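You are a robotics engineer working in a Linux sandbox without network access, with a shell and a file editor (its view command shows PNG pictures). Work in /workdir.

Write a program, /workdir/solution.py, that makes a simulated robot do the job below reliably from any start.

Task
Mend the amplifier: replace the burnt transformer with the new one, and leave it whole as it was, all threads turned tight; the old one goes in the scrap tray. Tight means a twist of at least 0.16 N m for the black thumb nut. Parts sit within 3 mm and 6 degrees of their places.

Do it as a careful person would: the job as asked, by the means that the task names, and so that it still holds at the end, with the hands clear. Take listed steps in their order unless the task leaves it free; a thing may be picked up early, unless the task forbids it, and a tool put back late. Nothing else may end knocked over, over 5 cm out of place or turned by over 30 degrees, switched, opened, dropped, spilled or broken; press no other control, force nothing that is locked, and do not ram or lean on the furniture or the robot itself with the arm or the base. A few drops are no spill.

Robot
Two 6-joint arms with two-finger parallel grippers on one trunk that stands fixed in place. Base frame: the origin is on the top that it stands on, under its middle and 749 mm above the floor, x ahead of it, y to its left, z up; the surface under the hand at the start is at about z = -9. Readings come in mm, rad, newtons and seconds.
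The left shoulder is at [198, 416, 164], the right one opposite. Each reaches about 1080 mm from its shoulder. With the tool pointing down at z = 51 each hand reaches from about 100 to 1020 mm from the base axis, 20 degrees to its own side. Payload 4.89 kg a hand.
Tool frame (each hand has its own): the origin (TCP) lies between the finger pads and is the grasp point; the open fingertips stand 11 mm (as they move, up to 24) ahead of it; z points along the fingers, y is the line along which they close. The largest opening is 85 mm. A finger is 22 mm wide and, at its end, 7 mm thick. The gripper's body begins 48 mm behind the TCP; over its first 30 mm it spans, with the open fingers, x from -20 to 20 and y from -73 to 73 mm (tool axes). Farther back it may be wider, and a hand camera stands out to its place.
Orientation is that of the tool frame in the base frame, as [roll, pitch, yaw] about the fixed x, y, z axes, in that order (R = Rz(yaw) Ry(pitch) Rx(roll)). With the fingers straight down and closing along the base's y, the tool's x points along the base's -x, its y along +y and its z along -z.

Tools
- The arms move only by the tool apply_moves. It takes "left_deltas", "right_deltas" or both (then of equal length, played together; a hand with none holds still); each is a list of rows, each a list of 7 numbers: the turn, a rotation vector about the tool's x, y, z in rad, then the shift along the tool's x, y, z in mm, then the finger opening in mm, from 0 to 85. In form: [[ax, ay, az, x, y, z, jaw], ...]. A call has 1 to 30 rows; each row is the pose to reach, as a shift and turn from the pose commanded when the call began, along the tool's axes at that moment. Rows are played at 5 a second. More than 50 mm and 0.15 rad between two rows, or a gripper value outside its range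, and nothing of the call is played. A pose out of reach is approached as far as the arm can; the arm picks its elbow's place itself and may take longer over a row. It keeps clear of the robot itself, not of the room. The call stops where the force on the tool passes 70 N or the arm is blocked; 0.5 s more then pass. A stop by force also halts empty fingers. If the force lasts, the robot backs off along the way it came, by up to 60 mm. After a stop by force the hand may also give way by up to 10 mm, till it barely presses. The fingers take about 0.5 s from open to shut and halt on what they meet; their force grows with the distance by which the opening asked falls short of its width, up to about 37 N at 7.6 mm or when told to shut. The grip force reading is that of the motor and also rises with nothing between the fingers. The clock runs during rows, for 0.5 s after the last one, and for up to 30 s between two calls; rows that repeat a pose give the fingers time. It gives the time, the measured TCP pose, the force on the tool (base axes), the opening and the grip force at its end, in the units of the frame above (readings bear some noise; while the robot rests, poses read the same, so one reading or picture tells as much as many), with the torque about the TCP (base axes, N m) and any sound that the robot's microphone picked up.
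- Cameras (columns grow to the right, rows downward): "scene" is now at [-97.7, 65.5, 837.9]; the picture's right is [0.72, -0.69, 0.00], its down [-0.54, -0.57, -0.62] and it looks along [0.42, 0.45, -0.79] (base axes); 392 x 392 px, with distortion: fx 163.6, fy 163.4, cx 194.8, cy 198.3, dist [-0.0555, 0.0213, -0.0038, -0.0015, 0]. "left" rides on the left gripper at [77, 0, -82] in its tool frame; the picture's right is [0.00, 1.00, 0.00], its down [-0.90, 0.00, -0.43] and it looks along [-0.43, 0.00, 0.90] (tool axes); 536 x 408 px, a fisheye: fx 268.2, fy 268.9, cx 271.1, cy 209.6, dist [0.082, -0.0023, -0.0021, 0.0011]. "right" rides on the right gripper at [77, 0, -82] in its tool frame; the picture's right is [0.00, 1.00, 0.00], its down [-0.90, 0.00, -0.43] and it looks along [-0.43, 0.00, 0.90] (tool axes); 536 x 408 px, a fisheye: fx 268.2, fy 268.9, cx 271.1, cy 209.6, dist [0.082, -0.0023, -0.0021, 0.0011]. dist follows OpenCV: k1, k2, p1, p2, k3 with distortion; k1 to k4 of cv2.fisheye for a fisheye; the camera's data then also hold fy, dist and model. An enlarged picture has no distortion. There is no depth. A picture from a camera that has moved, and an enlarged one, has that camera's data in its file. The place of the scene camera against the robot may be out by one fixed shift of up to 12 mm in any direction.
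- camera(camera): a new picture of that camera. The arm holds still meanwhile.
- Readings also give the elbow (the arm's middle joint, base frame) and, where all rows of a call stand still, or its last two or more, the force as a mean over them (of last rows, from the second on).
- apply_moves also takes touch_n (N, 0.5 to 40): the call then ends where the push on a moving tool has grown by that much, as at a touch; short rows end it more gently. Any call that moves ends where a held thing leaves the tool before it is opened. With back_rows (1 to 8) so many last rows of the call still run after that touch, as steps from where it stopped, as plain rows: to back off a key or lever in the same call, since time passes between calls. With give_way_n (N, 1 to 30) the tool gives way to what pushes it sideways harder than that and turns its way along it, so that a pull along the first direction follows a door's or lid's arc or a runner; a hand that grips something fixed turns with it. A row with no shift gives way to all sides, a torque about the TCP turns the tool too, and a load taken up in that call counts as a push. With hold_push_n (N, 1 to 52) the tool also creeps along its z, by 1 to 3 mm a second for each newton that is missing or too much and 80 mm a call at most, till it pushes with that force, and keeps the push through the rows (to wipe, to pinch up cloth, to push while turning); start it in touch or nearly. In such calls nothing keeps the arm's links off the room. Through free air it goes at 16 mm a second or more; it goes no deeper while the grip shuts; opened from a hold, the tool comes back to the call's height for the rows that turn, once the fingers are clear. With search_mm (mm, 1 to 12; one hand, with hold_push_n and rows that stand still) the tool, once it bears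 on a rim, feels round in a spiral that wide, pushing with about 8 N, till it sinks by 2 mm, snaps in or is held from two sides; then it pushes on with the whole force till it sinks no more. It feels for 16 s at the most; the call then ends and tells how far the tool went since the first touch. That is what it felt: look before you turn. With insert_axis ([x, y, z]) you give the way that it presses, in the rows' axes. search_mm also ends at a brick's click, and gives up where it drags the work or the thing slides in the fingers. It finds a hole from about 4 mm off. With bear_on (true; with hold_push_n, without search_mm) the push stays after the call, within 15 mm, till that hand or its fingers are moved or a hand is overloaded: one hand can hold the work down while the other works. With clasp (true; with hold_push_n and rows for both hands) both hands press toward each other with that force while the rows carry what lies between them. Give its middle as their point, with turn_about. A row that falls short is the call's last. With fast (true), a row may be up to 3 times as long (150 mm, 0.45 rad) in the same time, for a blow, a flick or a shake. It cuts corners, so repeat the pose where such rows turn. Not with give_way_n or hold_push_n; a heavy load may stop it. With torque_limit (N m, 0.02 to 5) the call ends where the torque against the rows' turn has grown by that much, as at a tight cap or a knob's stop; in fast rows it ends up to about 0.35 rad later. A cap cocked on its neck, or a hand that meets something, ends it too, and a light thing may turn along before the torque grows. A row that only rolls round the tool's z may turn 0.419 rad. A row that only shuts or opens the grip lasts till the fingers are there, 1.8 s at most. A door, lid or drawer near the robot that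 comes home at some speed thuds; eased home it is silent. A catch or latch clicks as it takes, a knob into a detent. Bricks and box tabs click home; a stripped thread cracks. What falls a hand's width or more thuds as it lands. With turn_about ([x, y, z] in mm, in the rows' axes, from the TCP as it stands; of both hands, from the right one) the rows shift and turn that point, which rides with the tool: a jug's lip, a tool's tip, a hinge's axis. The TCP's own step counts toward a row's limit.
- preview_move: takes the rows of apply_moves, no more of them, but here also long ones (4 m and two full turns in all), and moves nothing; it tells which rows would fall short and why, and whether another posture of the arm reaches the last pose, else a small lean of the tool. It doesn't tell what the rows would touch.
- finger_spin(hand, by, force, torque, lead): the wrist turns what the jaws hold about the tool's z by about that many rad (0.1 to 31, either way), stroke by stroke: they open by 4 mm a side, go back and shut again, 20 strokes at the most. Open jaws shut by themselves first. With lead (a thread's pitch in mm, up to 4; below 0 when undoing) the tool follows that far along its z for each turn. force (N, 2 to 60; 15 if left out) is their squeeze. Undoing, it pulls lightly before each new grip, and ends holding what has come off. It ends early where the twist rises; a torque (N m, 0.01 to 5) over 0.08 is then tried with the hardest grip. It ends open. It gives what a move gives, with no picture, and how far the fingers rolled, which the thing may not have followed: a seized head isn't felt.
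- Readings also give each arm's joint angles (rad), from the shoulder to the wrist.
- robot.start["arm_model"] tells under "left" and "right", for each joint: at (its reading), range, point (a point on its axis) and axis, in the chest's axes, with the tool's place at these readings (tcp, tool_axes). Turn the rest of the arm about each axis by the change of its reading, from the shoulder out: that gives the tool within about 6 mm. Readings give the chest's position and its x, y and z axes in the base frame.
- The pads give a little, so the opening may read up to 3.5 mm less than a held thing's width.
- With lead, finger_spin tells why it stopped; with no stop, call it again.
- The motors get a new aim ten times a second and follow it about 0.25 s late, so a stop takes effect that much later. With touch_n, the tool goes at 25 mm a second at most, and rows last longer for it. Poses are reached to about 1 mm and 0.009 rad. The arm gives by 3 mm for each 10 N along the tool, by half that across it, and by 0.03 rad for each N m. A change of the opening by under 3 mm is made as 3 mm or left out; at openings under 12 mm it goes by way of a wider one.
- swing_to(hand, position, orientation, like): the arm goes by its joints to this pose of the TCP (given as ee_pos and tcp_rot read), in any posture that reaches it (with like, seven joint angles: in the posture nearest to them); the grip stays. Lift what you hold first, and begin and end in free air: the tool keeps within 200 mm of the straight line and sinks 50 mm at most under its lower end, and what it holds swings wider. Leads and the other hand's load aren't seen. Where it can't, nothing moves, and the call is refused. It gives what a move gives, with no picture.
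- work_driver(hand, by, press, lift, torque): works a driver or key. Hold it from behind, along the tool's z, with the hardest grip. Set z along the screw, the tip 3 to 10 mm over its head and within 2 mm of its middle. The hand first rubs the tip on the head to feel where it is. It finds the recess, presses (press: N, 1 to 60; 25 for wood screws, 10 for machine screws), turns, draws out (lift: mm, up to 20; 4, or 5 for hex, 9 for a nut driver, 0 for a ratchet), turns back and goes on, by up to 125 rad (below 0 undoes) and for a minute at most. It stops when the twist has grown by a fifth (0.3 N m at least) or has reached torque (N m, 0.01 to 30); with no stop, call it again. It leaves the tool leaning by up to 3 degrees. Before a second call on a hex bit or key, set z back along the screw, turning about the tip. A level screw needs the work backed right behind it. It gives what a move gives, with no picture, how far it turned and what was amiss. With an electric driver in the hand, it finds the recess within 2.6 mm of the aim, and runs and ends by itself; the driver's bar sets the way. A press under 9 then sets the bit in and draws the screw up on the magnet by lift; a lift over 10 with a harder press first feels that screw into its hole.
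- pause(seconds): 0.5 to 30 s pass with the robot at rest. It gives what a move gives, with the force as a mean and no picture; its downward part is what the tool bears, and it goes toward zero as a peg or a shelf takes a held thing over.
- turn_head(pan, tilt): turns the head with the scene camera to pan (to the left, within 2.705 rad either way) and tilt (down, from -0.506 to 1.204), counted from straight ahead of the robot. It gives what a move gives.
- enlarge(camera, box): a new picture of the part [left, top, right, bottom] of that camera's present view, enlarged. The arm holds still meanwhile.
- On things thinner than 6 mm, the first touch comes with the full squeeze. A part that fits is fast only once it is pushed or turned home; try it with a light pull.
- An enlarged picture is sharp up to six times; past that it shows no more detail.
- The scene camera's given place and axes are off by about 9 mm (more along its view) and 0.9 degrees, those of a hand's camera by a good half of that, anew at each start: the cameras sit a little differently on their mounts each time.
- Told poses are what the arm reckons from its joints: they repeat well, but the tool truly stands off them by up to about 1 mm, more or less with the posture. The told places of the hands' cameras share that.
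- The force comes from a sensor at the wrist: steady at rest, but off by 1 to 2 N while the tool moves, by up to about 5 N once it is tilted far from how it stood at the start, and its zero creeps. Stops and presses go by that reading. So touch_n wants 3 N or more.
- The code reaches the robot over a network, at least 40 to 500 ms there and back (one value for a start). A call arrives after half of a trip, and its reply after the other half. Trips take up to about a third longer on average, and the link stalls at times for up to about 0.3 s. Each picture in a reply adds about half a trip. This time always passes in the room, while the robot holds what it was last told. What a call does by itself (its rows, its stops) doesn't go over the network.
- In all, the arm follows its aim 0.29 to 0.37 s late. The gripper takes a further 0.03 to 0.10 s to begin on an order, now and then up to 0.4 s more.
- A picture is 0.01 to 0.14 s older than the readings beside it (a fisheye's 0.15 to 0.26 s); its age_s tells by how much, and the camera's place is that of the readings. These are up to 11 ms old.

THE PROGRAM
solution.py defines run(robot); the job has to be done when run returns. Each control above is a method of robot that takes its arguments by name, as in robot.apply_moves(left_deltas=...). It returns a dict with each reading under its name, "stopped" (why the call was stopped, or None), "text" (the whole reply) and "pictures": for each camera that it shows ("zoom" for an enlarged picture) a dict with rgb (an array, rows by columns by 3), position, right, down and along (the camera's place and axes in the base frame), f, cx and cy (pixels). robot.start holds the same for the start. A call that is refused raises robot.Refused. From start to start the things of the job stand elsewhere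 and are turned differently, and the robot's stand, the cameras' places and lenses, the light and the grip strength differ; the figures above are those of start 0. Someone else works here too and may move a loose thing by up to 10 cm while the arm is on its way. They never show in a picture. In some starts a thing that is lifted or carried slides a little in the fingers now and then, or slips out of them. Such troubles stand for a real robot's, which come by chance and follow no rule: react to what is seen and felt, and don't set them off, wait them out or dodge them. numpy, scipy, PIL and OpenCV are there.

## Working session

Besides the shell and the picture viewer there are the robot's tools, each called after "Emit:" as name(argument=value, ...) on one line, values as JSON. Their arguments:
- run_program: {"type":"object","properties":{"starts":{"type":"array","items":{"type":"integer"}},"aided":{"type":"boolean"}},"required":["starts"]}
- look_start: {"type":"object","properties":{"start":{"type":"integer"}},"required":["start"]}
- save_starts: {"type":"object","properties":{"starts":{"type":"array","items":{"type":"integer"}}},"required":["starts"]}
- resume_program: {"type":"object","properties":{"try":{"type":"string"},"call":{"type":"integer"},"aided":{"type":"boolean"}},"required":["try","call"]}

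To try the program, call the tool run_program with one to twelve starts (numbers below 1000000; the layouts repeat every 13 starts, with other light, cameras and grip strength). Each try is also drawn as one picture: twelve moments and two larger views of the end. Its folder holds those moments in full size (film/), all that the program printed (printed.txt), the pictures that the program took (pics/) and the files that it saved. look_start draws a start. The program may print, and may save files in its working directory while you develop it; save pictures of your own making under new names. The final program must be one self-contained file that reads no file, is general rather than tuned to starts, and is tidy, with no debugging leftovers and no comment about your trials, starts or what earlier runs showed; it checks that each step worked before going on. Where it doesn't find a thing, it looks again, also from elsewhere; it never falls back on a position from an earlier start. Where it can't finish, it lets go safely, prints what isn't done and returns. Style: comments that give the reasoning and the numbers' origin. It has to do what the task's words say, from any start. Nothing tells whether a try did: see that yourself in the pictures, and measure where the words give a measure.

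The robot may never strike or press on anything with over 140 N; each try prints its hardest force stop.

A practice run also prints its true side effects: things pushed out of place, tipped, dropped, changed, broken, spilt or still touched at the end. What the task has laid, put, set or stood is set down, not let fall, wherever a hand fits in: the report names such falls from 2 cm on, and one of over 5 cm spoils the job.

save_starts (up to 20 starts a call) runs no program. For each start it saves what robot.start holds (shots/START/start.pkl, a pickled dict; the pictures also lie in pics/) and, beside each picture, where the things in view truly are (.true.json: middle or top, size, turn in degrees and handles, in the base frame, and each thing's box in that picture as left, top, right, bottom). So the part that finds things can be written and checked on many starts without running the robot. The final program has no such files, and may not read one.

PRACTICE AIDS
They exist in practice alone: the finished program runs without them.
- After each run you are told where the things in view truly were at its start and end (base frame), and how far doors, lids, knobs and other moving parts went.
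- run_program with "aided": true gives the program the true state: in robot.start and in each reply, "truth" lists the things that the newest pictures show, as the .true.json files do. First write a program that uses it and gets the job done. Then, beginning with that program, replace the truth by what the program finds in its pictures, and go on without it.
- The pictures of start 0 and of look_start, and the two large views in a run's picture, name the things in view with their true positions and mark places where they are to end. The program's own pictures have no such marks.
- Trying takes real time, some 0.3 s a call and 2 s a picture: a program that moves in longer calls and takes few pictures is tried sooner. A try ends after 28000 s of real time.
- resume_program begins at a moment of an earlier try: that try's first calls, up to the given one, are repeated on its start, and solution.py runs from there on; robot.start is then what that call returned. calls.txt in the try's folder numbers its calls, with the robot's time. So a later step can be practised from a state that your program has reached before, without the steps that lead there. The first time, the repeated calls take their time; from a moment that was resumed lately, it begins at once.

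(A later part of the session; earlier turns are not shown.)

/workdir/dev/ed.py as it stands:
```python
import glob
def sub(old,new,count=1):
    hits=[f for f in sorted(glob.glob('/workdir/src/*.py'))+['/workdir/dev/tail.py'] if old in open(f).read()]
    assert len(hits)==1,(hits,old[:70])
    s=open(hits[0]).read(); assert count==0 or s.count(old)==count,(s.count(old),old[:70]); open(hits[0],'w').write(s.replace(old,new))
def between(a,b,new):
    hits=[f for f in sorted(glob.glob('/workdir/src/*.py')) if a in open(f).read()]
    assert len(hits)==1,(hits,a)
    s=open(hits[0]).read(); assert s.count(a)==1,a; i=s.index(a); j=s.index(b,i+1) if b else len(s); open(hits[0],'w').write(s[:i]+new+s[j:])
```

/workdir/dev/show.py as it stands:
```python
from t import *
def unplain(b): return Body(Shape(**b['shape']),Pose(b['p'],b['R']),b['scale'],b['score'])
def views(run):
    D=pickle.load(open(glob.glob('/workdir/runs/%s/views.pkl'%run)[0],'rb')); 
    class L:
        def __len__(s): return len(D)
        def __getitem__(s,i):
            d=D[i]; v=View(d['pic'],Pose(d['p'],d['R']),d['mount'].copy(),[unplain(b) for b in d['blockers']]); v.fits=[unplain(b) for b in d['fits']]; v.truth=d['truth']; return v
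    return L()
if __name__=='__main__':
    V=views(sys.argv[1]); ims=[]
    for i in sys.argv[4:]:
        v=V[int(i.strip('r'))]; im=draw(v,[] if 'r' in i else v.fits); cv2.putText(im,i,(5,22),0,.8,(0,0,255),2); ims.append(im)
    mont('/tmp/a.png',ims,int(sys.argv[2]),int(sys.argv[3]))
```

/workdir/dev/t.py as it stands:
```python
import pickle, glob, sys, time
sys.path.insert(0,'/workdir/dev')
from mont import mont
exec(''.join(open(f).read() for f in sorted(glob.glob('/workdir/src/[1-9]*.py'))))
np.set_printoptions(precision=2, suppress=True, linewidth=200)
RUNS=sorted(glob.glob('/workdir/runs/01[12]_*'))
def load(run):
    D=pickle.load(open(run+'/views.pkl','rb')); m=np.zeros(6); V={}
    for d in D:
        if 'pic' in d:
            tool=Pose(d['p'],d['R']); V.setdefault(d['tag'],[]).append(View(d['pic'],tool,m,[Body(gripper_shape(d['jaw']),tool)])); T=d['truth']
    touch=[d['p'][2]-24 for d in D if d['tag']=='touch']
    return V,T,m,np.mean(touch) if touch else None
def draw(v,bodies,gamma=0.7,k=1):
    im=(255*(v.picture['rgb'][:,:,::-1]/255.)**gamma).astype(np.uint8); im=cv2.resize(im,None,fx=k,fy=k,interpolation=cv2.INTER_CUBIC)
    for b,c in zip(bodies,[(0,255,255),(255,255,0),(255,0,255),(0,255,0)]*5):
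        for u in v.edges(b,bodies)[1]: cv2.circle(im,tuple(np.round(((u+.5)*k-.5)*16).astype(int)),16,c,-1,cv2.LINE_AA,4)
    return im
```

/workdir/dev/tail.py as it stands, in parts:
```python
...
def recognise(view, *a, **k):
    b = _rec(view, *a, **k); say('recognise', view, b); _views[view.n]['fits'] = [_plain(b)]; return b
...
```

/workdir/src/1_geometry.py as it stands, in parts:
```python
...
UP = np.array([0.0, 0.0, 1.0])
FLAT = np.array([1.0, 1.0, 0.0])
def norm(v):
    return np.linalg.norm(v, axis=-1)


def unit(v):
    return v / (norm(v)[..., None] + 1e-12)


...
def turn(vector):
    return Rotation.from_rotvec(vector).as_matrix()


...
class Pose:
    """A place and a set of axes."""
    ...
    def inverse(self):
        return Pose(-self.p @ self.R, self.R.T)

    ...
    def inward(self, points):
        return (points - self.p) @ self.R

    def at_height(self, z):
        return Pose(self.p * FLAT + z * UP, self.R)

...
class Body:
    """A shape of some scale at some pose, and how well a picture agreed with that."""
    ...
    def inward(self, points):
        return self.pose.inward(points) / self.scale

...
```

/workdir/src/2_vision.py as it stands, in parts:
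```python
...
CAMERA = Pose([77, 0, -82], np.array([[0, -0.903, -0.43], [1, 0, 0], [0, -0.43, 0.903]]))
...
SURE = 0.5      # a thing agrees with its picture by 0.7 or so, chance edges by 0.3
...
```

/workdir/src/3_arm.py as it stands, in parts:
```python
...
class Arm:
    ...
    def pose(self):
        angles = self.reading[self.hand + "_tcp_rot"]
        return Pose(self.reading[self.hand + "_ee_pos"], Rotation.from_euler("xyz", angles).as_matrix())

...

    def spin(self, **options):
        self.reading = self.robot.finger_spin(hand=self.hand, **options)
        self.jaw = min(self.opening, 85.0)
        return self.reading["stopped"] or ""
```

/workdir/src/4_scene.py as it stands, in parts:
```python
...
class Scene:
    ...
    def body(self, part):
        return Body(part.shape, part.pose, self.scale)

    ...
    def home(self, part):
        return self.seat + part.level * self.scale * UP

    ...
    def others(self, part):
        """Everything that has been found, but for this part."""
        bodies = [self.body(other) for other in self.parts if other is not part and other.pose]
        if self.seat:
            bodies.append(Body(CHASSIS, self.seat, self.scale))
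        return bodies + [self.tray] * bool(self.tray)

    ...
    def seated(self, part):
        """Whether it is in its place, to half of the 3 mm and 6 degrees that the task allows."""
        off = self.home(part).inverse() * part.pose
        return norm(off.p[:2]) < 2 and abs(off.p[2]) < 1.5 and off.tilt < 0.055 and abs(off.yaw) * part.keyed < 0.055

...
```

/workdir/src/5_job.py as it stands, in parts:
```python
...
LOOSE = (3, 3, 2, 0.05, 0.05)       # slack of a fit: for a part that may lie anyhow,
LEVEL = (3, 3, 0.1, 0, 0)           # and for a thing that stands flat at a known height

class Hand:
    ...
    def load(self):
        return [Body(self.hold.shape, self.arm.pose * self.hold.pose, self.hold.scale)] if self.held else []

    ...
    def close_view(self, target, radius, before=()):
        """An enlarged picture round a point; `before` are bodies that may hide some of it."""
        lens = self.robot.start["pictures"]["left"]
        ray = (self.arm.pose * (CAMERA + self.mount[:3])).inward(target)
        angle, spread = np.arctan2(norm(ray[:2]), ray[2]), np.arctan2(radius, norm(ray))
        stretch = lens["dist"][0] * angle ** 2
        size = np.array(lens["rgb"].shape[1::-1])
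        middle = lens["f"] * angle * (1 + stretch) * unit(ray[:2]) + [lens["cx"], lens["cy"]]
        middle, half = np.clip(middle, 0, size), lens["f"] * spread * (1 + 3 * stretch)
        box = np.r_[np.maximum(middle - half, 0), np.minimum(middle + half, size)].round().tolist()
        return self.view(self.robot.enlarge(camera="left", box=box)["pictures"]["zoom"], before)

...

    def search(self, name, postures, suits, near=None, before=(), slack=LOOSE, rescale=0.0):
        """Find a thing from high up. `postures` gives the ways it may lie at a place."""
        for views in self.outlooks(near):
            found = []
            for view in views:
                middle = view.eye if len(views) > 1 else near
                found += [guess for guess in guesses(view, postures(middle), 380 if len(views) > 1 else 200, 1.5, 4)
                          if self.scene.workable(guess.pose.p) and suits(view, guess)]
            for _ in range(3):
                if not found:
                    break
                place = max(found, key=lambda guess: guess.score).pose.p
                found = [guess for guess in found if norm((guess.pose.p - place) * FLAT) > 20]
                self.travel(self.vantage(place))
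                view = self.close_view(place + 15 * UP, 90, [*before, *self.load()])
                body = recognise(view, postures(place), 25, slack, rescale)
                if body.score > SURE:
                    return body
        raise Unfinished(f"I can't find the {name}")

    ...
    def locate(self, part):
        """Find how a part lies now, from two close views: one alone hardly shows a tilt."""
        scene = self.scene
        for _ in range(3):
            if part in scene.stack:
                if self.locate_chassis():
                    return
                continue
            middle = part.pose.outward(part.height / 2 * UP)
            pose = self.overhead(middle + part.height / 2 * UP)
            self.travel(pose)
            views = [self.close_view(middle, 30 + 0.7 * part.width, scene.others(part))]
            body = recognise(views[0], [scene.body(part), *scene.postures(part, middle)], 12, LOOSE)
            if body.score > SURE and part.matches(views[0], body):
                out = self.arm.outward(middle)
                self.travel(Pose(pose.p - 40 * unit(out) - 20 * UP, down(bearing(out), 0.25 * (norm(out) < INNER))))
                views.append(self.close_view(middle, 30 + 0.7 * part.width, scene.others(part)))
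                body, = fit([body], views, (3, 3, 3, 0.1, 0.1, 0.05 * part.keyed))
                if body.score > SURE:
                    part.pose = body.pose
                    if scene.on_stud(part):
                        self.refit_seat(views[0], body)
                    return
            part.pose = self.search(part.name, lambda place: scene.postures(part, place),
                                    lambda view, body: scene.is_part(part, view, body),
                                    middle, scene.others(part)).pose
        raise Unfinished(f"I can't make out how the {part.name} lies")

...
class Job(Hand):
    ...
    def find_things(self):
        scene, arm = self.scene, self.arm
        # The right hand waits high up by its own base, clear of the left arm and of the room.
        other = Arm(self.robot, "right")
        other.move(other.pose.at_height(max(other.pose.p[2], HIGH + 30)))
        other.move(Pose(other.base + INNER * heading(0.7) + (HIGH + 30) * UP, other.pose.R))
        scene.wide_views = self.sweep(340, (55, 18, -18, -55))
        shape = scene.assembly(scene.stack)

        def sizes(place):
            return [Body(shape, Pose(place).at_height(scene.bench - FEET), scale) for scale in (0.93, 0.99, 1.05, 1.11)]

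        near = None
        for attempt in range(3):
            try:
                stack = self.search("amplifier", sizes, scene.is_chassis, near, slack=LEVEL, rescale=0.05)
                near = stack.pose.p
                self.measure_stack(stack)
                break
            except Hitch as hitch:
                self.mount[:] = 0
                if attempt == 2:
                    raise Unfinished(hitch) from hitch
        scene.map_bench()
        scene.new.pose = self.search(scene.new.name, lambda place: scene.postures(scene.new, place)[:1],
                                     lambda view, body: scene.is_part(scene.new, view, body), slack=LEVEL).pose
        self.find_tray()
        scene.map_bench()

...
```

```bash
cd /workdir && for s in 1 4 6 8 9 10 11 12; do echo == $s; ./lg 018_start$s 190 | grep -m1 -B1 -A0 'TOUCH' | cut -c1-190;  ./lg 018_start$s 190 | grep 'find_things'; ./lg 018_start$s 190 | grep '< lower' | awk '{printf "%s ", $4}'; echo;  ./lg 018_start$s 190 | grep '< locate \[' | sed -E 's/.*locate \[[^ ]+ [^ ]+ ([^ ]+) [^ ]+ (t[^]]+)\].*z\[([^,]+),.*/\1(\3)\2/' | tr '\n' ' '; echo; done
```

```text
== 1
 28.5 < search [558.7 480.9 4.6 y-116.4 t0.0] s0.966 q0.82
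 69.0 ~ R10 TOUCH (556.80 477.50 77.30) (0.30 0.30 0.80) 0.00
 86.1 < find_things [556.6 477.8 6.0 y-116.0 t0.0] 0.96 [ 0.66 -3.28 1.43] [-0.04 0.13 -0.37] bench -3.23 nut [ 0.01 0. 35.69]
0.34 0.14 0.33 1.26 -0.60 -0.54 
40.4(41.0)t0.0 -3.8(-3.0)t0.3 32.1(32.0)t0.0 -3.5(-3.0)t0.3 5.9(6.0)t0.0 0.7(1.0)t0.3 -3.1(-3.0)t0.7 6.3(6.0)t0.5 -2.6(-3.0)t0.4 32.1(32.0)t0.5 -2.5(-3.0)t2.4 42.1(43.0)t1.7 39.5(41.0)t0.5 
== 4
 26.9 < search [526.7 503.2 4.6 y-139.4 t0.0] s1.002 q0.85
 66.3 ~ R11 TOUCH (521.00 504.30 81.40) (0.60 0.10 0.70) 0.00
 82.1 < find_things [521.2 504.6 7.1 y-139.0 t0.0] 1.02 [ 9.11 3.51 -7.49] [ 0.3 -0.24 -0.26] bench -2.73 nut [ 0.02 0. 35.61]
1.87 0.35 0.76 0.01 1.53 1.53 1.53 0.61 1.40 
43.3(43.0)t0.0 -2.7(-3.0)t0.2 35.2(35.0)t0.0 -2.8(-3.0)t1.0 7.4(7.0)t0.0 0.6(1.0)t0.8 -2.7(-3.0)t1.0 7.6(7.0)t0.5 -2.5(-3.0)t2.8 5.1(5.0)t1.2 36.0(35.0)t0.9 34.1(35.0)t0.6 -2.4(-3.0)t0.2 45.1(46.0)t0.6 44.1(43.0)t0.9 
== 6
 31.3 < search [339.9 609.9 4.6 y-145.1 t0.0] s0.996 q0.86
 71.4 ~ R12 TOUCH (342.10 615.20 75.90) (0.10 0.40 1.10) 0.00
 89.9 < find_things [342.2 614.8 1.0 y-145.0 t0.0] 1.02 [ 0.48 -1.2 -8.06] [-0.46 -0.17 -0.38] bench -8.78 nut [ 0.02 0.03 36.09]
1.14 0.12 
38.5(38.0)t0.0 -9.1(-9.0)t0.5 29.2(29.0)t0.0 -8.1(-9.0)t0.7 1.3(1.0)t0.0 
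== 8
 32.9 < search [156.6 723.9 4.6 y-33.0 t0.0] s1.069 q0.80
 73.8 ~ R10 TOUCH (152.20 723.80 82.30) (0.10 0.80 0.90) 0.00
 91.4 < find_things [152.7 724.1 4.6 y-34.2 t0.0] 1.06 [-1.44 1.34 3.96] [-0.55 -0.05 0.22] bench -5.59 nut [ 0.06 -0.04 37.09]
-0.12 0.99 1.04 0.50 0.17 -1.12 1.20 
43.5(44.0)t0.0 -5.6(-5.0)t0.2 33.3(33.0)t0.0 -5.2(-5.0)t0.5 4.3(5.0)t0.0 -2.1(-1.0)t1.0 -5.6(-5.0)t0.9 -4.9(-5.0)t0.6 4.7(5.0)t0.9 -4.9(-5.0)t0.2 33.8(33.0)t0.7 -4.9(-5.0)t4.8 46.1(46.0)t0.6 42.0(42.0)t0.6 
== 9
 29.9 < search [281.2 705.8 4.6 y-137.7 t0.0] s0.975 q0.84
 68.7 ~ R11 TOUCH (279.00 703.70 75.30) (0.10 -0.30 0.90) 0.00
 84.9 < find_things [278.9 703.1 3.8 y-137.9 t0.0] 0.96 [ 0.52 -3.25 7.17] [-0.53 -0.05 -0.05] bench -5.40 nut [ 0.04 0.04 35.67]
-0.77 0.98 1.02 1.37 1.63 1.83 1.83 1.00 9.30 10.91 -0.79 -0.71 
38.5(39.0)t0.0 -5.1(-5.0)t1.0 30.3(30.0)t0.0 -7.1(-5.0)t5.0 4.4(4.0)t0.0 -1.7(-1.0)t0.2 -4.5(-5.0)t0.6 -5.0(-5.0)t1.3 4.2(4.0)t0.4 3.9(4.0)t0.4 -7.0(-5.0)t4.9 31.0(30.0)t0.3 -7.3(-5.0)t1.1 39.6(40.0)t0.8 37.3(38.0)t1.2 
== 10
 28.9 < search [475.3 509.4 4.6 y-96.5 t0.0] s1.048 q0.81
 70.3 ~ R10 TOUCH (478.20 516.20 81.20) (0.40 -0.30 0.50) 0.00
 87.1 < find_things [478.2 516.0 4.2 y-96.0 t0.0] 1.05 [-2.5 4.2 -1.4] [-0.08 -0.29 -0.4 ] bench -5.89 nut [ 0.01 -0.01 36.78]
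-0.33 0.59 0.08 0.93 0.53 0.27 
42.8(44.0)t0.0 -5.7(-5.0)t1.4 33.1(33.0)t0.0 -5.3(-5.0)t0.1 4.5(5.0)t0.0 -2.2(-2.0)t0.3 -5.7(-5.0)t0.8 4.9(5.0)t0.5 -6.0(-5.0)t0.6 33.4(33.0)t0.6 -6.6(-5.0)t0.6 44.3(45.0)t0.9 41.4(42.0)t0.3 
== 11
 29.2 < search [204.8 629.8 4.6 y-36.3 t0.0] s0.973 q0.86
 64.5 ~ R9 TOUCH (207.10 635.00 78.10) (0.00 0.10 0.60) 0.00
 80.4 < find_things [206.3 635.0 6.3 y-35.8 t0.0] 0.97 [-6.47 2.12 -1.98] [ 0.36 0.15 -0.29] bench -3.07 nut [ 0.06 -0.06 35.56]
1.40 1.87 1.17 1.03 2.11 2.21 2.11 -0.04 -0.59 2.05 0.01 
41.0(41.0)t0.0 -2.5(-3.0)t1.9 32.9(33.0)t0.0 -3.3(-3.0)t2.0 6.8(7.0)t0.0 1.7(1.0)t0.6 -2.5(-3.0)t0.2 -2.9(-3.0)t0.4 6.3(7.0)t0.9 -2.3(-3.0)t1.4 32.5(33.0)t2.9 -1.1(-3.0)t8.5 45.2(44.0)t2.5 43.0(41.0)t4.6 -3.4(-3.0)t0.9 44.1(43.0)t1.8 42.3(41.0)t1.6 
== 12
 28.3 < search [325.3 747.2 4.6 y-96.4 t0.0] s0.967 q0.79
 64.5 ~ R11 TOUCH (323.20 740.80 73.70) (-0.10 0.20 0.20) 0.00
 80.3 < find_things [323.4 741.4 -0.1 y-96.0 t0.0] 0.99 [ 1.63 -0.63 -3.74] [ 0.42 1.07 -0.27] bench -9.60 nut [-0.01 -0.04 36.7 ]
-0.37 0.52 0.51 0.90 -0.86 -0.49 
36.8(36.0)t0.0 -11.0(-9.0)t0.9 27.6(27.0)t0.0 -9.5(-9.0)t3.4 0.7(0.0)t0.0 -5.4(-5.0)t0.4 -9.2(-9.0)t0.5 0.7(0.0)t0.5 -9.7(-9.0)t0.4 26.0(27.0)t1.2 -9.8(-9.0)t0.3 37.8(38.0)t0.3 34.9(35.0)t1.0 
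```

```bash
cd /workdir && ./lg 018_start11 175 | awk '/> build_in thumb/{f=1} f' | grep -v 'recognise\|choose\|matches\|> slide' | cut -c1-200 | head -32; ./lg 018_start11 175 | grep -B2 't8.5' | head -4
```

```text
 507.0 > build_in thumb
 509.9 fit (V67) ([133.8 741.4 -1.6 y-134.9 t8.5] s0.971 q0.59)
 517.4 < take [0.8 0.2 26.5 y44.9 t179.7] s0.956 q0.46 w/s 25.53
 520.2 < locate_chassis True [205.1 634.0 6.2 y-35.6 t0.0]
 520.2 < check_hold [0.8 0.2 26.5 y44.9 t179.7] s0.956 q0.46 world [249.7 616.9 57.7 y-138.3 t0.3]
 524.8 > start_nut
 524.8 ~ R8 TOUCH (205.10 634.50 72.40) (0.10 0.40 0.20) 24.10
 527.0 < lower -0.59
 527.0 ~ finger_spin fingers rolled: 18.326 | strokes: 7 (205.00 632.60 70.50) (-0.10 0.10 -0.60) 37.00
 599.6 fit (V71 V72) ([204.0 633.5 45.2 y0.0 t2.5] s0.971 q0.74)
 599.6 < refit_seat [204.8 633.4 6.2 y-35.2 t0.0]
 599.6 < locate [204.0 633.5 45.2 y0.0 t2.5] TRUE [204.0, 634.0, 50.0] y141.0 t0 z[44.0, 57.0]
 599.6 > tighten
 602.6 fit (V73) ([203.8 633.7 44.8 y0.0 t0.0] s0.971 q0.72)
 608.4 ~ finger_spin fingers rolled: 17.383 | strokes: 8 | stopped: the twist at the wrist rose to the torque asked for (203.40 632.90 67.50) (-0.60 0.30 -0.80) 36.00
 680.1 < tighten True
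 685.8 fit (V74 V75) ([203.2 633.5 43.0 y-0.0 t4.6] s0.971 q0.73)
 685.8 < refit_seat [204.1 632.7 6.2 y-35.0 t0.0]
 685.8 < locate [203.2 633.5 43.0 y-0.0 t4.6] TRUE [204.0, 633.0, 48.0] y-162.0 t0 z[41.0, 54.0]
 685.8 > clear_away thumb
 688.8 fit (V76) ([203.2 633.0 40.6 y-0.0 t4.6] s0.971 q0.64)
 694.6 ~ finger_spin fingers rolled: -15.184 | strokes: 6 (204.00 631.30 68.80) (-0.70 0.10 0.20) 36.00
 769.6 fit (V77) ([203.2 632.2 43.9 y0.0 t0.0] s0.971 q0.68)
 775.6 ~ finger_spin fingers rolled: -15.184 | strokes: 6 (202.90 631.70 71.90) (-0.70 0.50 -0.60) 36.00
 847.1 fit (V78) ([202.8 631.6 45.8 y0.0 t0.0] s0.971 q0.70)
 853.1 ~ finger_spin fingers rolled: -5.76 | strokes: 3 | stopped: it has come off its thread and is still held (203.00 631.60 78.70) (-0.50 0.10 0.00) 23.80
 876.9 < take [0.9 0.2 26.4 y60.0 t179.7] s0.966 q0.66 w/s 24.50
 877.8 > park
 883.1 < check_hold [1.6 0.6 26.3 y60.0 t179.2] s0.966 q0.75 world [133.3 739.6 52.8 y-135.0 t1.1]
 886.4 ~ R3 TOUCH (134.20 740.90 25.30) (-0.80 0.20 -0.60) 23.80
 887.6 < lower 2.05
 896.0 fit (V82 V83) ([134.5 742.0 -3.4 y0.0 t0.9] s0.971 q0.79)
 501.4 < locate [205.5 633.8 32.5 y-0.0 t2.9] TRUE [205.0, 634.0, 37.0] y-26.0 t0 z[33.0, 41.0]
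 504.2 recognise V65 [134.6 740.8 -3.0 y-135.1 t1.0] s0.971 q0.85
 507.0 fit (V65 V66) ([132.7 741.4 -1.1 y-134.9 t8.5] s0.971 q0.59)
 507.0 < locate [132.7 741.4 -1.1 y-134.9 t8.5] TRUE [134.0, 741.0, 4.0] y107.0 t0 z[-3.0, 10.0]
```

```bash
cd /workdir && cat > dev/pairs.py <<'E'
from show import *
import re
for run in sys.argv[1:]:
    V=views(run); log=open(glob.glob('runs/%s/log.txt'%run)[0]).read().split('\n'); print('==',run)
    for i,l in enumerate(log):
        m=re.search(r'fit \(V(\d+) V(\d+)\)',l)
        if not m: continue
        t=next((x for x in log[i:i+4] if 'TRUE' in x),None)
        if not t: continue
        z=float(re.search(r'z\[([-\d.]+)',t).group(1))
        a,b=V[int(m.group(1))],V[int(m.group(2))]; body=b.fits[0]
        st=Body(body.shape,Pose(body.pose.p,turn(body.pose.yaw*UP)).at_height(z),body.scale)
        r=[recognise(v,[st],5,(3,3,0,0,0)) for v in (a,b)]
        out=unit((body.pose.p-[60,420,0])*FLAT); d=r[1].pose.p-r[0].pose.p
        print(m.groups(),'R%.0f'%body.shape.rings[:,0].max(),'r%.0f'%norm((body.pose.p-[60,420,0])*FLAT),'free dz %.1f t%.1f q%.2f'%(body.pose.p[2]-z,np.degrees(body.pose.tilt),body.score),'| q %.2f %.2f'%(r[0].score,r[1].score),'d out %.1f side %.1f'%(d@out,d@np.cross(UP,out)))
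E
./py dev/pairs.py 018_start11 018_start9
```

```text
== 018_start11
('20', '21') R13 r329 free dz 0.5 t1.9 q0.79 | q 0.85 0.76 d out 0.3 side 0.4
('27', '28') R21 r410 free dz -0.3 t2.0 q0.89 | q 0.90 0.88 d out -0.1 side 0.5
('34', '35') R28 r196 free dz 0.7 t0.6 q0.84 | q 0.84 0.84 d out 0.3 side 0.5
('36', '37') R28 r233 free dz 0.5 t0.2 q0.87 | q 0.89 0.84 d out 0.1 side -0.5
('42', '43') R28 r310 free dz 0.1 t0.4 q0.89 | q 0.86 0.84 d out -0.3 side 0.1
('54', '55') R28 r259 free dz -0.7 t0.9 q0.83 | q 0.87 0.75 d out -0.4 side 0.8
('56', '57') R21 r409 free dz 0.7 t1.4 q0.86 | q 0.90 0.88 d out 0.5 side 0.6
('63', '64') R21 r259 free dz -0.5 t2.9 q0.91 | q 0.92 0.90 d out -0.5 side 0.4
('65', '66') R13 r330 free dz 1.9 t8.5 q0.59 | q 0.85 0.74 d out 0.9 side 1.2
('71', '72') R13 r258 free dz 1.2 t2.5 q0.74 | q 0.85 0.69 d out 0.2 side 0.3
('74', '75') R13 r257 free dz 2.0 t4.6 q0.73 | q 0.85 0.69 d out 0.6 side 0.5
('82', '83') R13 r331 free dz -0.4 t0.9 q0.79 | q 0.86 0.76 d out -0.3 side 0.2
('88', '89') R13 r256 free dz 1.1 t1.8 q0.74 | q 0.86 0.71 d out 0.4 side -0.1
('91', '92') R13 r255 free dz 1.3 t1.6 q0.78 | q 0.86 0.71 d out 0.5 side 0.2
== 018_start9
('20', '21') R13 r484 free dz -0.1 t1.0 q0.70 | q 0.77 0.68 d out -0.0 side 0.2
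('27', '28') R21 r485 free dz -2.1 t5.0 q0.81 | q 0.85 0.79 d out -0.1 side 0.1
('34', '35') R28 r254 free dz -0.7 t0.2 q0.80 | q 0.81 0.74 d out -0.4 side 0.0
('36', '37') R28 r174 free dz 0.5 t0.6 q0.87 | q 0.89 0.84 d out 0.1 side 0.1
('44', '45') R28 r309 free dz 0.0 t1.3 q0.82 | q 0.86 0.82 d out -0.2 side 0.5
('56', '57') R28 r359 free dz 0.2 t0.4 q0.88 | q 0.90 0.79 d out -0.1 side -0.1
('64', '65') R28 r359 free dz -0.1 t0.4 q0.88 | q 0.89 0.79 d out -0.1 side -0.0
('66', '67') R21 r485 free dz -2.0 t4.9 q0.74 | q 0.85 0.78 d out -0.3 side -1.0
('75', '76') R21 r358 free dz 1.0 t0.3 q0.84 | q 0.92 0.68 d out 0.4 side 0.0
('77', '78') R13 r485 free dz -2.3 t1.1 q0.73 | q 0.73 0.71 d out -1.0 side 0.0
('83', '84') R13 r359 free dz -0.4 t0.8 q0.71 | q 0.75 0.72 d out -0.2 side -0.3
('86', '87') R13 r359 free dz -0.7 t1.2 q0.69 | q 0.73 0.69 d out -0.5 side 0.2
```

```bash
cd /workdir && ./py - <<'E'
from show import *
for run in ('018_start11','018_start9'):
    D=pickle.load(open('runs/%s/views.pkl'%run,'rb'))
    print(run, [k for k in D[0]['pic']])
    print(' '.join('%d:%.1f'%(i,norm(Pose(d['p'],d['R']).inward(np.array(d['pic']['position']))-CAMERA.p)) for i,d in enumerate(D)))
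    for i in (65,66,67,77,78): d=D[i]; print(i,Pose(d['p'],d['R']).inward(np.array(d['pic']['position'])),d['pic'].get('age_s'))
E
sed -n 200,215p runs/018_start11/calls.txt | cut -c1-150
```

```text
018_start11 ['position', 'right', 'down', 'along', 'f', 'cx', 'cy', 'fy', 'dist', 'model', 'age_s', 'rgb']
0:1.8 1:1.9 2:2.3 3:1.9 4:1.9 5:1.8 6:1.9 7:2.2 8:2.1 9:2.3 10:2.2 11:1.9 12:2.2 13:2.1 14:2.0 15:2.2 16:2.1 17:1.7 18:1.8 19:1.8 20:2.4 21:2.5 22:2.0 23:1.9 24:2.0 25:2.0 26:2.1 27:1.9 28:2.2 29:2.1 30:2.1 31:2.1 32:1.9 33:1.8 34:2.3 35:2.1 36:2.2 37:2.0 38:1.9 39:2.0 40:1.8 41:1.8 42:2.2 43:2.0 44:2.1 45:1.9 46:2.0 47:2.0 48:1.9 49:2.1 50:2.1 51:1.8 52:2.0 53:2.2 54:1.6 55:1.8 56:2.2 57:1.8 58:1.9 59:1.8 60:2.0 61:1.7 62:1.8 63:1.9 64:2.0 65:1.9 66:1.8 67:2.1 68:1.8 69:2.0 70:1.8 71:2.0 72:2.1 73:2.1 74:2.4 75:1.7 76:2.1 77:1.9 78:2.1 79:2.0 80:2.0 81:2.2 82:1.9 83:2.2 84:2.1 85:2.1 86:1.9 87:1.9 88:2.1 89:1.9 90:2.0 91:1.9 92:2.3
65 [ 78.38  -1.04 -81.28] 0.183
66 [ 78.13  -1.09 -81.15] 0.169
67 [ 78.54  -1.06 -80.96] 0.181
77 [ 78.28  -1.12 -81.13] 0.157
78 [ 78.3   -1.16 -80.8 ] 0.17
018_start9 ['position', 'right', 'down', 'along', 'f', 'cx', 'cy', 'fy', 'dist', 'model', 'age_s', 'rgb']
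0:2.1 1:2.2 2:2.4 3:1.9 4:2.0 5:2.2 6:2.2 7:2.4 8:2.0 9:1.8 10:2.3 11:2.1 12:2.2 13:2.1 14:2.2 15:1.9 16:2.1 17:1.8 18:2.3 19:2.3 20:2.4 21:1.7 22:1.8 23:2.1 24:1.9 25:1.8 26:1.7 27:2.6 28:2.3 29:1.7 30:2.3 31:2.0 32:2.0 33:2.0 34:2.1 35:2.1 36:2.2 37:2.0 38:2.2 39:1.9 40:2.1 41:2.1 42:2.3 43:2.4 44:2.3 45:1.8 46:2.1 47:2.0 48:1.9 49:2.0 50:1.9 51:2.1 52:2.1 53:2.1 54:1.7 55:2.2 56:1.7 57:1.8 58:1.7 59:2.0 60:1.9 61:1.8 62:2.1 63:1.9 64:2.0 65:2.1 66:2.0 67:2.1 68:1.7 69:2.2 70:2.0 71:2.0 72:2.0 73:1.9 74:2.2 75:2.0 76:1.8 77:2.2 78:2.4 79:2.4 80:2.1 81:1.6 82:1.4 83:1.7 84:1.9 85:1.7 86:1.9 87:2.4
65 [ 78.44  -0.99 -80.82] 0.219
66 [ 78.65  -0.63 -81.  ] 0.209
67 [ 78.26  -1.42 -81.05] 0.207
77 [ 78.79  -0.97 -81.12] 0.226
78 [ 78.64  -1.07 -80.59] 0.22
200 386.5 s apply_moves
201 388.6 s apply_moves
202 389.4 s apply_moves
203 390.3 s apply_moves
204 391.1 s apply_moves
205 393.2 s apply_moves
206 393.2 s enlarge
207 393.4 s preview_move
208 394.5 s apply_moves
209 396.7 s apply_moves
210 397.6 s apply_moves
211 397.6 s enlarge
212 397.7 s camera
213 398.8 s apply_moves
214 400.1 s apply_moves
215 401.5 s apply_moves
```

```bash
cd /workdir && ./py - <<'E'
from ed import *
sub('''    def spin(self, **options):''','''    def rest(self):
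        """Let the arm come to rest: it trails a move, and a picture is 0.2 s older than its readings."""
        self.reading = self.robot.pause(seconds=0.5)

    def spin(self, **options):''')
sub('''        lens = self.robot.start["pictures"]["left"]
''','''        self.arm.rest()
        lens = self.robot.start["pictures"]["left"]
''')
sub('LEVEL = (3, 3, 0.1, 0, 0)           #','LEVEL = (3, 3, 0, 0, 0)             #')
sub('''        """Whether it is in its place, to half of the 3 mm and 6 degrees that the task allows."""
        off = self.home(part).inverse() * part.pose
        return norm(off.p[:2]) < 2 and abs(off.p[2]) < 1.5 and off.tilt < 0.055 and abs(off.yaw) * part.keyed < 0.055''',
'''        """Whether it is in its place, with a margin to the 3 mm and 6 degrees that the task allows."""
        off = self.home(part).inverse() * part.pose
        return norm(off.p) < 2.5 and max(off.tilt, abs(off.yaw) * part.keyed) < 0.08''')
sub('''slack=LOOSE, rescale=0.0):
        """Find a thing''','''slack=LOOSE, rescale=0.0, confirms=None):
        """Find a thing''')
sub('''                if body.score > SURE:
                    return body
        raise''','''                if body.score > SURE and (not confirms or confirms(view, body)):
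                    return body
        raise''')
sub('''middle, scene.others(part)).pose''','''middle, scene.others(part), confirms=part.matches).pose''')
sub('''view, body), slack=LEVEL).pose''','''view, body), slack=LEVEL, confirms=scene.new.matches).pose''')
E
./build
```

```text
1524 solution.py
```

Emit:
run_program(starts=[6,100,101,102,103,104,105,106,107,108,109,110], aided=true)

```text
start 6: the program ran to its end; ended at 787 s after 389 calls; force stops 0; side effects: none; picture: runs/019_start6/film.png
truly, at the start (base frame, mm): amplifier chassis middle [293.0, 591.0, 18.0], turned -145.0 degrees; new transformer middle [286.0, 331.0, 5.0], turned 111.0 degrees; clamp disc middle [342.0, 615.0, 33.0], turned -145.0 degrees; black thumb nut middle [342.0, 615.0, 45.0], turned 13.0 degrees; burnt transformer middle [332.0, 608.0, 15.0], turned -145.0 degrees; scrap tray top [258.0, 160.0, -5.0], turned 88.0 degrees; amplifier leaflet middle [562.0, 297.0, 119.0], turned -84.0 degrees; scrap tray middle [258.0, 160.0, 4.0], turned -92.0 degrees
truly, at the end (base frame, mm): amplifier chassis middle [293.0, 590.0, 18.0], turned -145.0 degrees; new transformer middle [333.0, 608.0, 15.0], turned -145.0 degrees; clamp disc middle [342.0, 615.0, 33.0], turned -124.0 degrees; black thumb nut middle [342.0, 614.0, 44.0], turned 163.0 degrees; burnt transformer middle [258.0, 160.0, 9.0], turned 150.0 degrees; scrap tray top [258.0, 160.0, -5.0], turned 88.0 degrees; dimmer switch middle [206.0, -442.0, 17.0], turned -86.0 degrees; amplifier leaflet middle [562.0, 297.0, 119.0], turned -84.0 degrees; blue battery middle [198.0, -517.0, 8.0], turned -90.0 degrees
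The amplifier is mended and the burnt transformer is in the scrap tray.

start 100: the program ran to its end; ended at 1057 s after 559 calls; force stops 0; side effects: none; picture: runs/019_start100/film.png
truly, at the start (base frame, mm): amplifier chassis middle [236.0, 675.0, 20.0], turned -138.0 degrees; new transformer middle [235.0, 473.0, 8.0], turned -23.0 degrees; clamp disc middle [279.0, 703.0, 34.0], turned -138.0 degrees; black thumb nut middle [279.0, 703.0, 45.0], turned -138.0 degrees; burnt transformer middle [271.0, 696.0, 17.0], turned -138.0 degrees; scrap tray top [255.0, 270.0, -1.0], turned 94.0 degrees; lantern deck middle [281.0, -490.0, 13.0], turned -81.0 degrees; dimmer switch middle [169.0, -367.0, 23.0], turned -86.0 degrees
truly, at the end (base frame, mm): amplifier chassis middle [237.0, 674.0, 20.0], turned -138.0 degrees; new transformer middle [273.0, 696.0, 17.0], turned -139.0 degrees; clamp disc middle [281.0, 703.0, 34.0], turned -140.0 degrees; black thumb nut middle [281.0, 702.0, 45.0], turned 141.0 degrees; burnt transformer middle [255.0, 270.0, 12.0], turned 180.0 degrees; scrap tray top [255.0, 270.0, -1.0], turned 94.0 degrees; dimmer switch middle [169.0, -367.0, 23.0], turned -86.0 degrees; blue battery middle [161.0, -442.0, 12.0], turned -90.0 degrees; lantern deck middle [281.0, -490.0, 13.0], turned -81.0 degrees; amplifier leaflet middle [497.0, 342.0, 123.0], turned -85.0 degrees; blue battery middle [153.0, -511.0, 12.0], turned 76.0 degrees
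The amplifier is mended and the burnt transformer is in the scrap tray.

start 101: the program ran to its end; ended at 865 s after 353 calls; force stops 0; side effects: none; picture: runs/019_start101/film.png
truly, at the start (base frame, mm): amplifier chassis middle [463.0, 462.0, 22.0], turned -96.0 degrees; new transformer middle [239.0, 350.0, 9.0], turned -179.0 degrees; clamp disc middle [478.0, 517.0, 38.0], turned -96.0 degrees; black thumb nut middle [478.0, 517.0, 51.0], turned -25.0 degrees; burnt transformer middle [477.0, 505.0, 19.0], turned -96.0 degrees; scrap tray top [212.0, 72.0, -2.0], turned 18.0 degrees; amplifier leaflet middle [620.0, 153.0, 134.0], turned -127.0 degrees; scrap tray middle [212.0, 72.0, 6.0], turned -162.0 degrees
truly, at the end (base frame, mm): amplifier chassis middle [462.0, 463.0, 22.0], turned -95.0 degrees; new transformer middle [474.0, 506.0, 19.0], turned -95.0 degrees; clamp disc middle [475.0, 517.0, 38.0], turned -88.0 degrees; black thumb nut middle [476.0, 517.0, 49.0], turned 151.0 degrees; burnt transformer middle [211.0, 72.0, 13.0], turned 135.0 degrees; scrap tray top [212.0, 72.0, -2.0], turned 18.0 degrees; amplifier leaflet middle [620.0, 153.0, 134.0], turned -127.0 degrees
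The amplifier is mended and the burnt transformer is in the scrap tray.

start 102: the program ran to its end; ended at 861 s after 489 calls; force stops 0; side effects: none; picture: runs/019_start102/film.png
truly, at the start (base frame, mm): amplifier chassis middle [243.0, 598.0, 22.0], turned -36.0 degrees; new transformer middle [301.0, 396.0, 10.0], turned -11.0 degrees; clamp disc middle [206.0, 635.0, 37.0], turned -36.0 degrees; black thumb nut middle [206.0, 635.0, 48.0], turned -36.0 degrees; burnt transformer middle [215.0, 629.0, 20.0], turned -36.0 degrees; scrap tray top [125.0, 244.0, 1.0], turned -153.0 degrees; amplifier leaflet middle [527.0, 431.0, 120.0], turned -92.0 degrees
truly, at the end (base frame, mm): amplifier chassis middle [241.0, 597.0, 22.0], turned -35.0 degrees; new transformer middle [212.0, 628.0, 20.0], turned -36.0 degrees; clamp disc middle [204.0, 633.0, 37.0], turned -2.0 degrees; black thumb nut middle [204.0, 633.0, 48.0], turned -31.0 degrees; burnt transformer middle [125.0, 246.0, 14.0], turned 145.0 degrees; scrap tray top [125.0, 244.0, 1.0], turned -153.0 degrees; amplifier leaflet middle [527.0, 431.0, 120.0], turned -92.0 degrees; dimmer switch middle [254.0, -525.0, 26.0], turned -78.0 degrees; scrap tray middle [125.0, 244.0, 9.0], turned 27.0 degrees
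The amplifier is mended and the burnt transformer is in the scrap tray.

start 103: the program ran to its end; ended at 427 s after 234 calls; force stops 0; side effects: none; picture: runs/019_start103/film.png
truly, at the start (base frame, mm): amplifier chassis middle [310.0, 690.0, 16.0], turned -96.0 degrees; new transformer middle [302.0, 469.0, 4.0], turned -47.0 degrees; clamp disc middle [323.0, 741.0, 31.0], turned -96.0 degrees; black thumb nut middle [323.0, 741.0, 43.0], turned -74.0 degrees; burnt transformer middle [322.0, 731.0, 14.0], turned -96.0 degrees; scrap tray top [225.0, 199.0, -5.0], turned 90.0 degrees; amplifier leaflet middle [543.0, 560.0, 131.0], turned -88.0 degrees; scrap tray middle [225.0, 199.0, 3.0], turned -90.0 degrees
truly, at the end (base frame, mm): amplifier chassis middle [310.0, 690.0, 16.0], turned -96.0 degrees; new transformer middle [287.0, 675.0, 14.0], turned -42.0 degrees; clamp disc middle [175.0, 748.0, -5.0], turned -60.0 degrees; black thumb nut middle [326.0, 869.0, -3.0], turned -88.0 degrees; burnt transformer middle [222.0, 200.0, 8.0], turned 150.0 degrees; scrap tray top [225.0, 199.0, -5.0], turned 90.0 degrees; amplifier leaflet middle [543.0, 560.0, 131.0], turned -88.0 degrees; dimmer switch middle [316.0, -378.0, 17.0], turned -76.0 degrees; blue battery middle [320.0, -453.0, 8.0], turned -80.0 degrees; blue battery middle [325.0, -523.0, 8.0], turned 86.0 degrees; lantern deck middle [447.0, -480.0, 9.0], turned -71.0 degrees
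Stopped: I can't get the fingers round the new transformer. Not done: fitting the new transformer, putting the disc back, tightening the nut.

start 104: the program ran to its end; ended at 742 s after 368 calls; force stops 0; side effects: none; picture: runs/019_start104/film.png
truly, at the start (base frame, mm): amplifier chassis middle [290.0, 542.0, 17.0], turned -123.0 degrees; new transformer middle [226.0, 273.0, 5.0], turned 106.0 degrees; clamp disc middle [326.0, 582.0, 32.0], turned -123.0 degrees; black thumb nut middle [326.0, 582.0, 44.0], turned 154.0 degrees; burnt transformer middle [320.0, 573.0, 14.0], turned -123.0 degrees; scrap tray top [343.0, 117.0, -5.0], turned 105.0 degrees; scrap tray middle [343.0, 117.0, 3.0], turned -75.0 degrees; amplifier leaflet middle [572.0, 341.0, 116.0], turned -80.0 degrees
truly, at the end (base frame, mm): amplifier chassis middle [290.0, 542.0, 17.0], turned -123.0 degrees; new transformer middle [320.0, 573.0, 14.0], turned -123.0 degrees; clamp disc middle [326.0, 583.0, 32.0], turned -71.0 degrees; black thumb nut middle [326.0, 582.0, 43.0], turned 119.0 degrees; burnt transformer middle [341.0, 118.0, 9.0], turned 150.0 degrees; scrap tray top [343.0, 117.0, -5.0], turned 105.0 degrees; amplifier leaflet middle [572.0, 341.0, 116.0], turned -80.0 degrees; dimmer switch middle [334.0, -481.0, 20.0], turned -75.0 degrees
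The amplifier is mended and the burnt transformer is in the scrap tray.

start 105: the program ran to its end; ended at 704 s after 352 calls; force stops 0; side effects: none; picture: runs/019_start105/film.png
truly, at the start (base frame, mm): amplifier chassis middle [527.0, 436.0, 22.0], turned -116.0 degrees; new transformer middle [425.0, 289.0, 10.0], turned 139.0 degrees; clamp disc middle [556.0, 478.0, 36.0], turned -116.0 degrees; black thumb nut middle [556.0, 478.0, 47.0], turned -116.0 degrees; burnt transformer middle [552.0, 469.0, 19.0], turned -116.0 degrees; scrap tray top [206.0, 94.0, 1.0], turned 62.0 degrees; amplifier leaflet middle [583.0, 80.0, 127.0], turned -132.0 degrees; scrap tray middle [206.0, 94.0, 10.0], turned -118.0 degrees
truly, at the end (base frame, mm): amplifier chassis middle [526.0, 437.0, 22.0], turned -116.0 degrees; new transformer middle [551.0, 470.0, 19.0], turned -115.0 degrees; clamp disc middle [556.0, 480.0, 36.0], turned -112.0 degrees; black thumb nut middle [555.0, 479.0, 47.0], turned -176.0 degrees; burnt transformer middle [203.0, 93.0, 14.0], turned 135.0 degrees; scrap tray top [206.0, 94.0, 1.0], turned 62.0 degrees; amplifier leaflet middle [583.0, 80.0, 127.0], turned -132.0 degrees
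The amplifier is mended and the burnt transformer is in the scrap tray.

start 106: the program ran to its end; ended at 1009 s after 465 calls; force stops 0; side effects: none; picture: runs/019_start106/film.png
truly, at the start (base frame, mm): amplifier chassis middle [286.0, 495.0, 23.0], turned -72.0 degrees; new transformer middle [179.0, 273.0, 11.0], turned 28.0 degrees; clamp disc middle [277.0, 548.0, 39.0], turned -72.0 degrees; black thumb nut middle [277.0, 548.0, 50.0], turned -72.0 degrees; burnt transformer middle [281.0, 537.0, 21.0], turned -72.0 degrees; scrap tray top [169.0, 104.0, 1.0], turned 90.0 degrees; scrap tray middle [169.0, 104.0, 9.0], turned -90.0 degrees; amplifier leaflet middle [552.0, 371.0, 129.0], turned -93.0 degrees
truly, at the end (base frame, mm): amplifier chassis middle [285.0, 494.0, 23.0], turned -71.0 degrees; new transformer middle [279.0, 538.0, 21.0], turned -71.0 degrees; clamp disc middle [275.0, 547.0, 38.0], turned -58.0 degrees; black thumb nut middle [275.0, 547.0, 50.0], turned 132.0 degrees; burnt transformer middle [167.0, 105.0, 15.0], turned 135.0 degrees; scrap tray top [169.0, 104.0, 1.0], turned 90.0 degrees; amplifier leaflet middle [552.0, 371.0, 129.0], turned -93.0 degrees; dimmer switch middle [242.0, -465.0, 26.0], turned -80.0 degrees; blue battery middle [242.0, -540.0, 15.0], turned -84.0 degrees
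The amplifier is mended and the burnt transformer is in the scrap tray.

start 107: the program ran to its end; ended at 795 s after 357 calls; force stops 0; side effects: none; picture: runs/019_start107/film.png
truly, at the start (base frame, mm): amplifier chassis middle [202.0, 623.0, 25.0], turned -84.0 degrees; new transformer middle [454.0, 556.0, 12.0], turned 124.0 degrees; clamp disc middle [205.0, 680.0, 41.0], turned -84.0 degrees; black thumb nut middle [205.0, 680.0, 54.0], turned 29.0 degrees; burnt transformer middle [206.0, 668.0, 22.0], turned -84.0 degrees; scrap tray top [152.0, 202.0, 2.0], turned 96.0 degrees; scrap tray middle [152.0, 202.0, 10.0], turned -84.0 degrees; amplifier leaflet middle [614.0, 334.0, 127.0], turned -96.0 degrees
truly, at the end (base frame, mm): amplifier chassis middle [201.0, 623.0, 25.0], turned -84.0 degrees; new transformer middle [204.0, 669.0, 22.0], turned -83.0 degrees; clamp disc middle [203.0, 680.0, 41.0], turned -99.0 degrees; black thumb nut middle [203.0, 680.0, 53.0], turned 87.0 degrees; burnt transformer middle [149.0, 202.0, 16.0], turned 150.0 degrees; scrap tray top [152.0, 202.0, 2.0], turned 96.0 degrees; dimmer switch middle [251.0, -394.0, 26.0], turned -85.0 degrees; blue battery middle [245.0, -469.0, 15.0], turned -89.0 degrees; lantern deck middle [366.0, -514.0, 17.0], turned -80.0 degrees; blue battery middle [239.0, -539.0, 15.0], turned 77.0 degrees
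The amplifier is mended and the burnt transformer is in the scrap tray.

start 108: the program ran to its end; ended at 646 s after 346 calls; force stops 0; side effects: none; picture: runs/019_start108/film.png
truly, at the start (base frame, mm): amplifier chassis middle [475.0, 475.0, 24.0], turned -139.0 degrees; new transformer middle [397.0, 250.0, 11.0], turned -98.0 degrees; clamp disc middle [522.0, 504.0, 39.0], turned -139.0 degrees; black thumb nut middle [522.0, 504.0, 50.0], turned -139.0 degrees; burnt transformer middle [513.0, 497.0, 21.0], turned -139.0 degrees; scrap tray top [287.0, 124.0, 1.0], turned 37.0 degrees; amplifier leaflet middle [589.0, 164.0, 123.0], turned -134.0 degrees; scrap tray middle [287.0, 124.0, 9.0], turned -143.0 degrees
truly, at the end (base frame, mm): amplifier chassis middle [475.0, 475.0, 24.0], turned -139.0 degrees; new transformer middle [513.0, 498.0, 21.0], turned -139.0 degrees; clamp disc middle [521.0, 505.0, 39.0], turned -77.0 degrees; black thumb nut middle [521.0, 505.0, 50.0], turned 59.0 degrees; burnt transformer middle [288.0, 124.0, 15.0], turned 150.0 degrees; scrap tray top [287.0, 124.0, 1.0], turned 37.0 degrees; amplifier leaflet middle [589.0, 164.0, 123.0], turned -134.0 degrees
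The amplifier is mended and the burnt transformer is in the scrap tray.

start 109: the program ran to its end; ended at 889 s after 446 calls; force stops 0; side effects: none; picture: runs/019_start109/film.png
truly, at the start (base frame, mm): amplifier chassis middle [458.0, 522.0, 25.0], turned -87.0 degrees; new transformer middle [229.0, 356.0, 12.0], turned -88.0 degrees; clamp disc middle [464.0, 579.0, 41.0], turned -87.0 degrees; black thumb nut middle [464.0, 579.0, 54.0], turned 94.0 degrees; burnt transformer middle [465.0, 568.0, 22.0], turned -87.0 degrees; scrap tray top [282.0, 122.0, 2.0], turned -135.0 degrees; amplifier leaflet middle [591.0, 167.0, 127.0], turned -134.0 degrees; scrap tray middle [282.0, 122.0, 10.0], turned 45.0 degrees
truly, at the end (base frame, mm): amplifier chassis middle [457.0, 522.0, 25.0], turned -86.0 degrees; new transformer middle [462.0, 567.0, 22.0], turned -86.0 degrees; clamp disc middle [461.0, 579.0, 41.0], turned -103.0 degrees; black thumb nut middle [462.0, 579.0, 53.0], turned 157.0 degrees; burnt transformer middle [282.0, 123.0, 16.0], turned 150.0 degrees; scrap tray top [282.0, 122.0, 2.0], turned -135.0 degrees; amplifier leaflet middle [591.0, 167.0, 127.0], turned -134.0 degrees
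The amplifier is mended and the burnt transformer is in the scrap tray.

start 110: the program ran to its end; ended at 1192 s after 476 calls; force stops 0; side effects: none; picture: runs/019_start110/film.png
truly, at the start (base frame, mm): amplifier chassis middle [293.0, 590.0, 18.0], turned -145.0 degrees; new transformer middle [286.0, 331.0, 5.0], turned 111.0 degrees; clamp disc middle [342.0, 615.0, 33.0], turned -145.0 degrees; black thumb nut middle [342.0, 615.0, 45.0], turned 13.0 degrees; burnt transformer middle [333.0, 608.0, 15.0], turned -145.0 degrees; scrap tray top [258.0, 160.0, -5.0], turned 88.0 degrees; amplifier leaflet middle [562.0, 297.0, 119.0], turned -84.0 degrees; scrap tray middle [258.0, 160.0, 4.0], turned -92.0 degrees
truly, at the end (base frame, mm): amplifier chassis middle [293.0, 590.0, 18.0], turned -145.0 degrees; new transformer middle [333.0, 608.0, 15.0], turned -145.0 degrees; clamp disc middle [342.0, 614.0, 33.0], turned -131.0 degrees; black thumb nut middle [343.0, 614.0, 44.0], turned -169.0 degrees; burnt transformer middle [257.0, 160.0, 9.0], turned 150.0 degrees; scrap tray top [258.0, 160.0, -5.0], turned 88.0 degrees; dimmer switch middle [206.0, -442.0, 17.0], turned -86.0 degrees; amplifier leaflet middle [562.0, 297.0, 119.0], turned -84.0 degrees; blue battery middle [198.0, -517.0, 8.0], turned -90.0 degrees
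The amplifier is mended and the burnt transformer is in the scrap tray.
```

```bash
cd /workdir && cat > hs <<'E'
#!/bin/bash
# hitches and step sequence of each run in a batch
for d in /workdir/runs/$1_*; do r=$(basename $d); echo "== $r: $(./lg $r | grep -E '> (clear_away|scrap|build_in|search|tighten|feel)|!!' | sed -E 's/^ *[0-9.]+ +//; s/> clear_away /C./; s/> scrap burnt/S/; s/> build_in /B./; s/> search ([a-z]+).*/?\1/; s/> tighten/T/; s/> feel_for_stud/feel/; s/!! (Hitch|Unfinished) (.*)/[\2]/; s/ out of the fingers//; s/the //g' | tr '\n' ' ')"; done
E
chmod +x hs; ./hs 019
```

```text
== 019_start100: ?amplifier ?new C.thumb C.clamp S B.new C.new [new transformer slipped] B.new C.new [fingers didn't get down beside new transformer] B.new C.new B.new B.clamp B.thumb T 
== 019_start101: ?amplifier ?new C.thumb C.clamp S B.new B.clamp B.thumb T 
== 019_start102: ?amplifier ?new C.thumb C.clamp S [burnt transformer didn't come to rest where it should] [burnt transformer didn't come to rest where it should] [burnt transformer slipped] ?burnt S B.new C.new [new transformer slipped] ?new B.new B.clamp B.thumb T 
== 019_start103: ?amplifier ?new C.thumb C.clamp S B.new [new transformer slipped] ?new B.new C.new [I can't get fingers round new transformer] 
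== 019_start104: ?amplifier ?new C.thumb C.clamp S B.new B.clamp B.thumb T 
== 019_start105: ?amplifier ?new C.thumb C.clamp S B.new B.clamp B.thumb T 
== 019_start106: ?amplifier ?new C.thumb C.clamp S B.new C.new B.new B.clamp B.clamp B.thumb T 
== 019_start107: ?amplifier ?new C.thumb C.clamp S B.new B.clamp B.thumb T 
== 019_start108: ?amplifier ?new C.thumb C.clamp S B.new B.clamp B.thumb T 
== 019_start109: ?amplifier ?new C.thumb C.clamp S B.new C.new B.new B.clamp B.thumb T 
== 019_start110: ?amplifier ?new C.thumb C.clamp S B.new B.clamp B.thumb T C.thumb B.thumb T 
== 019_start6: ?amplifier ?new C.thumb C.clamp S B.new [new transformer slipped] B.new B.clamp B.thumb T 
```

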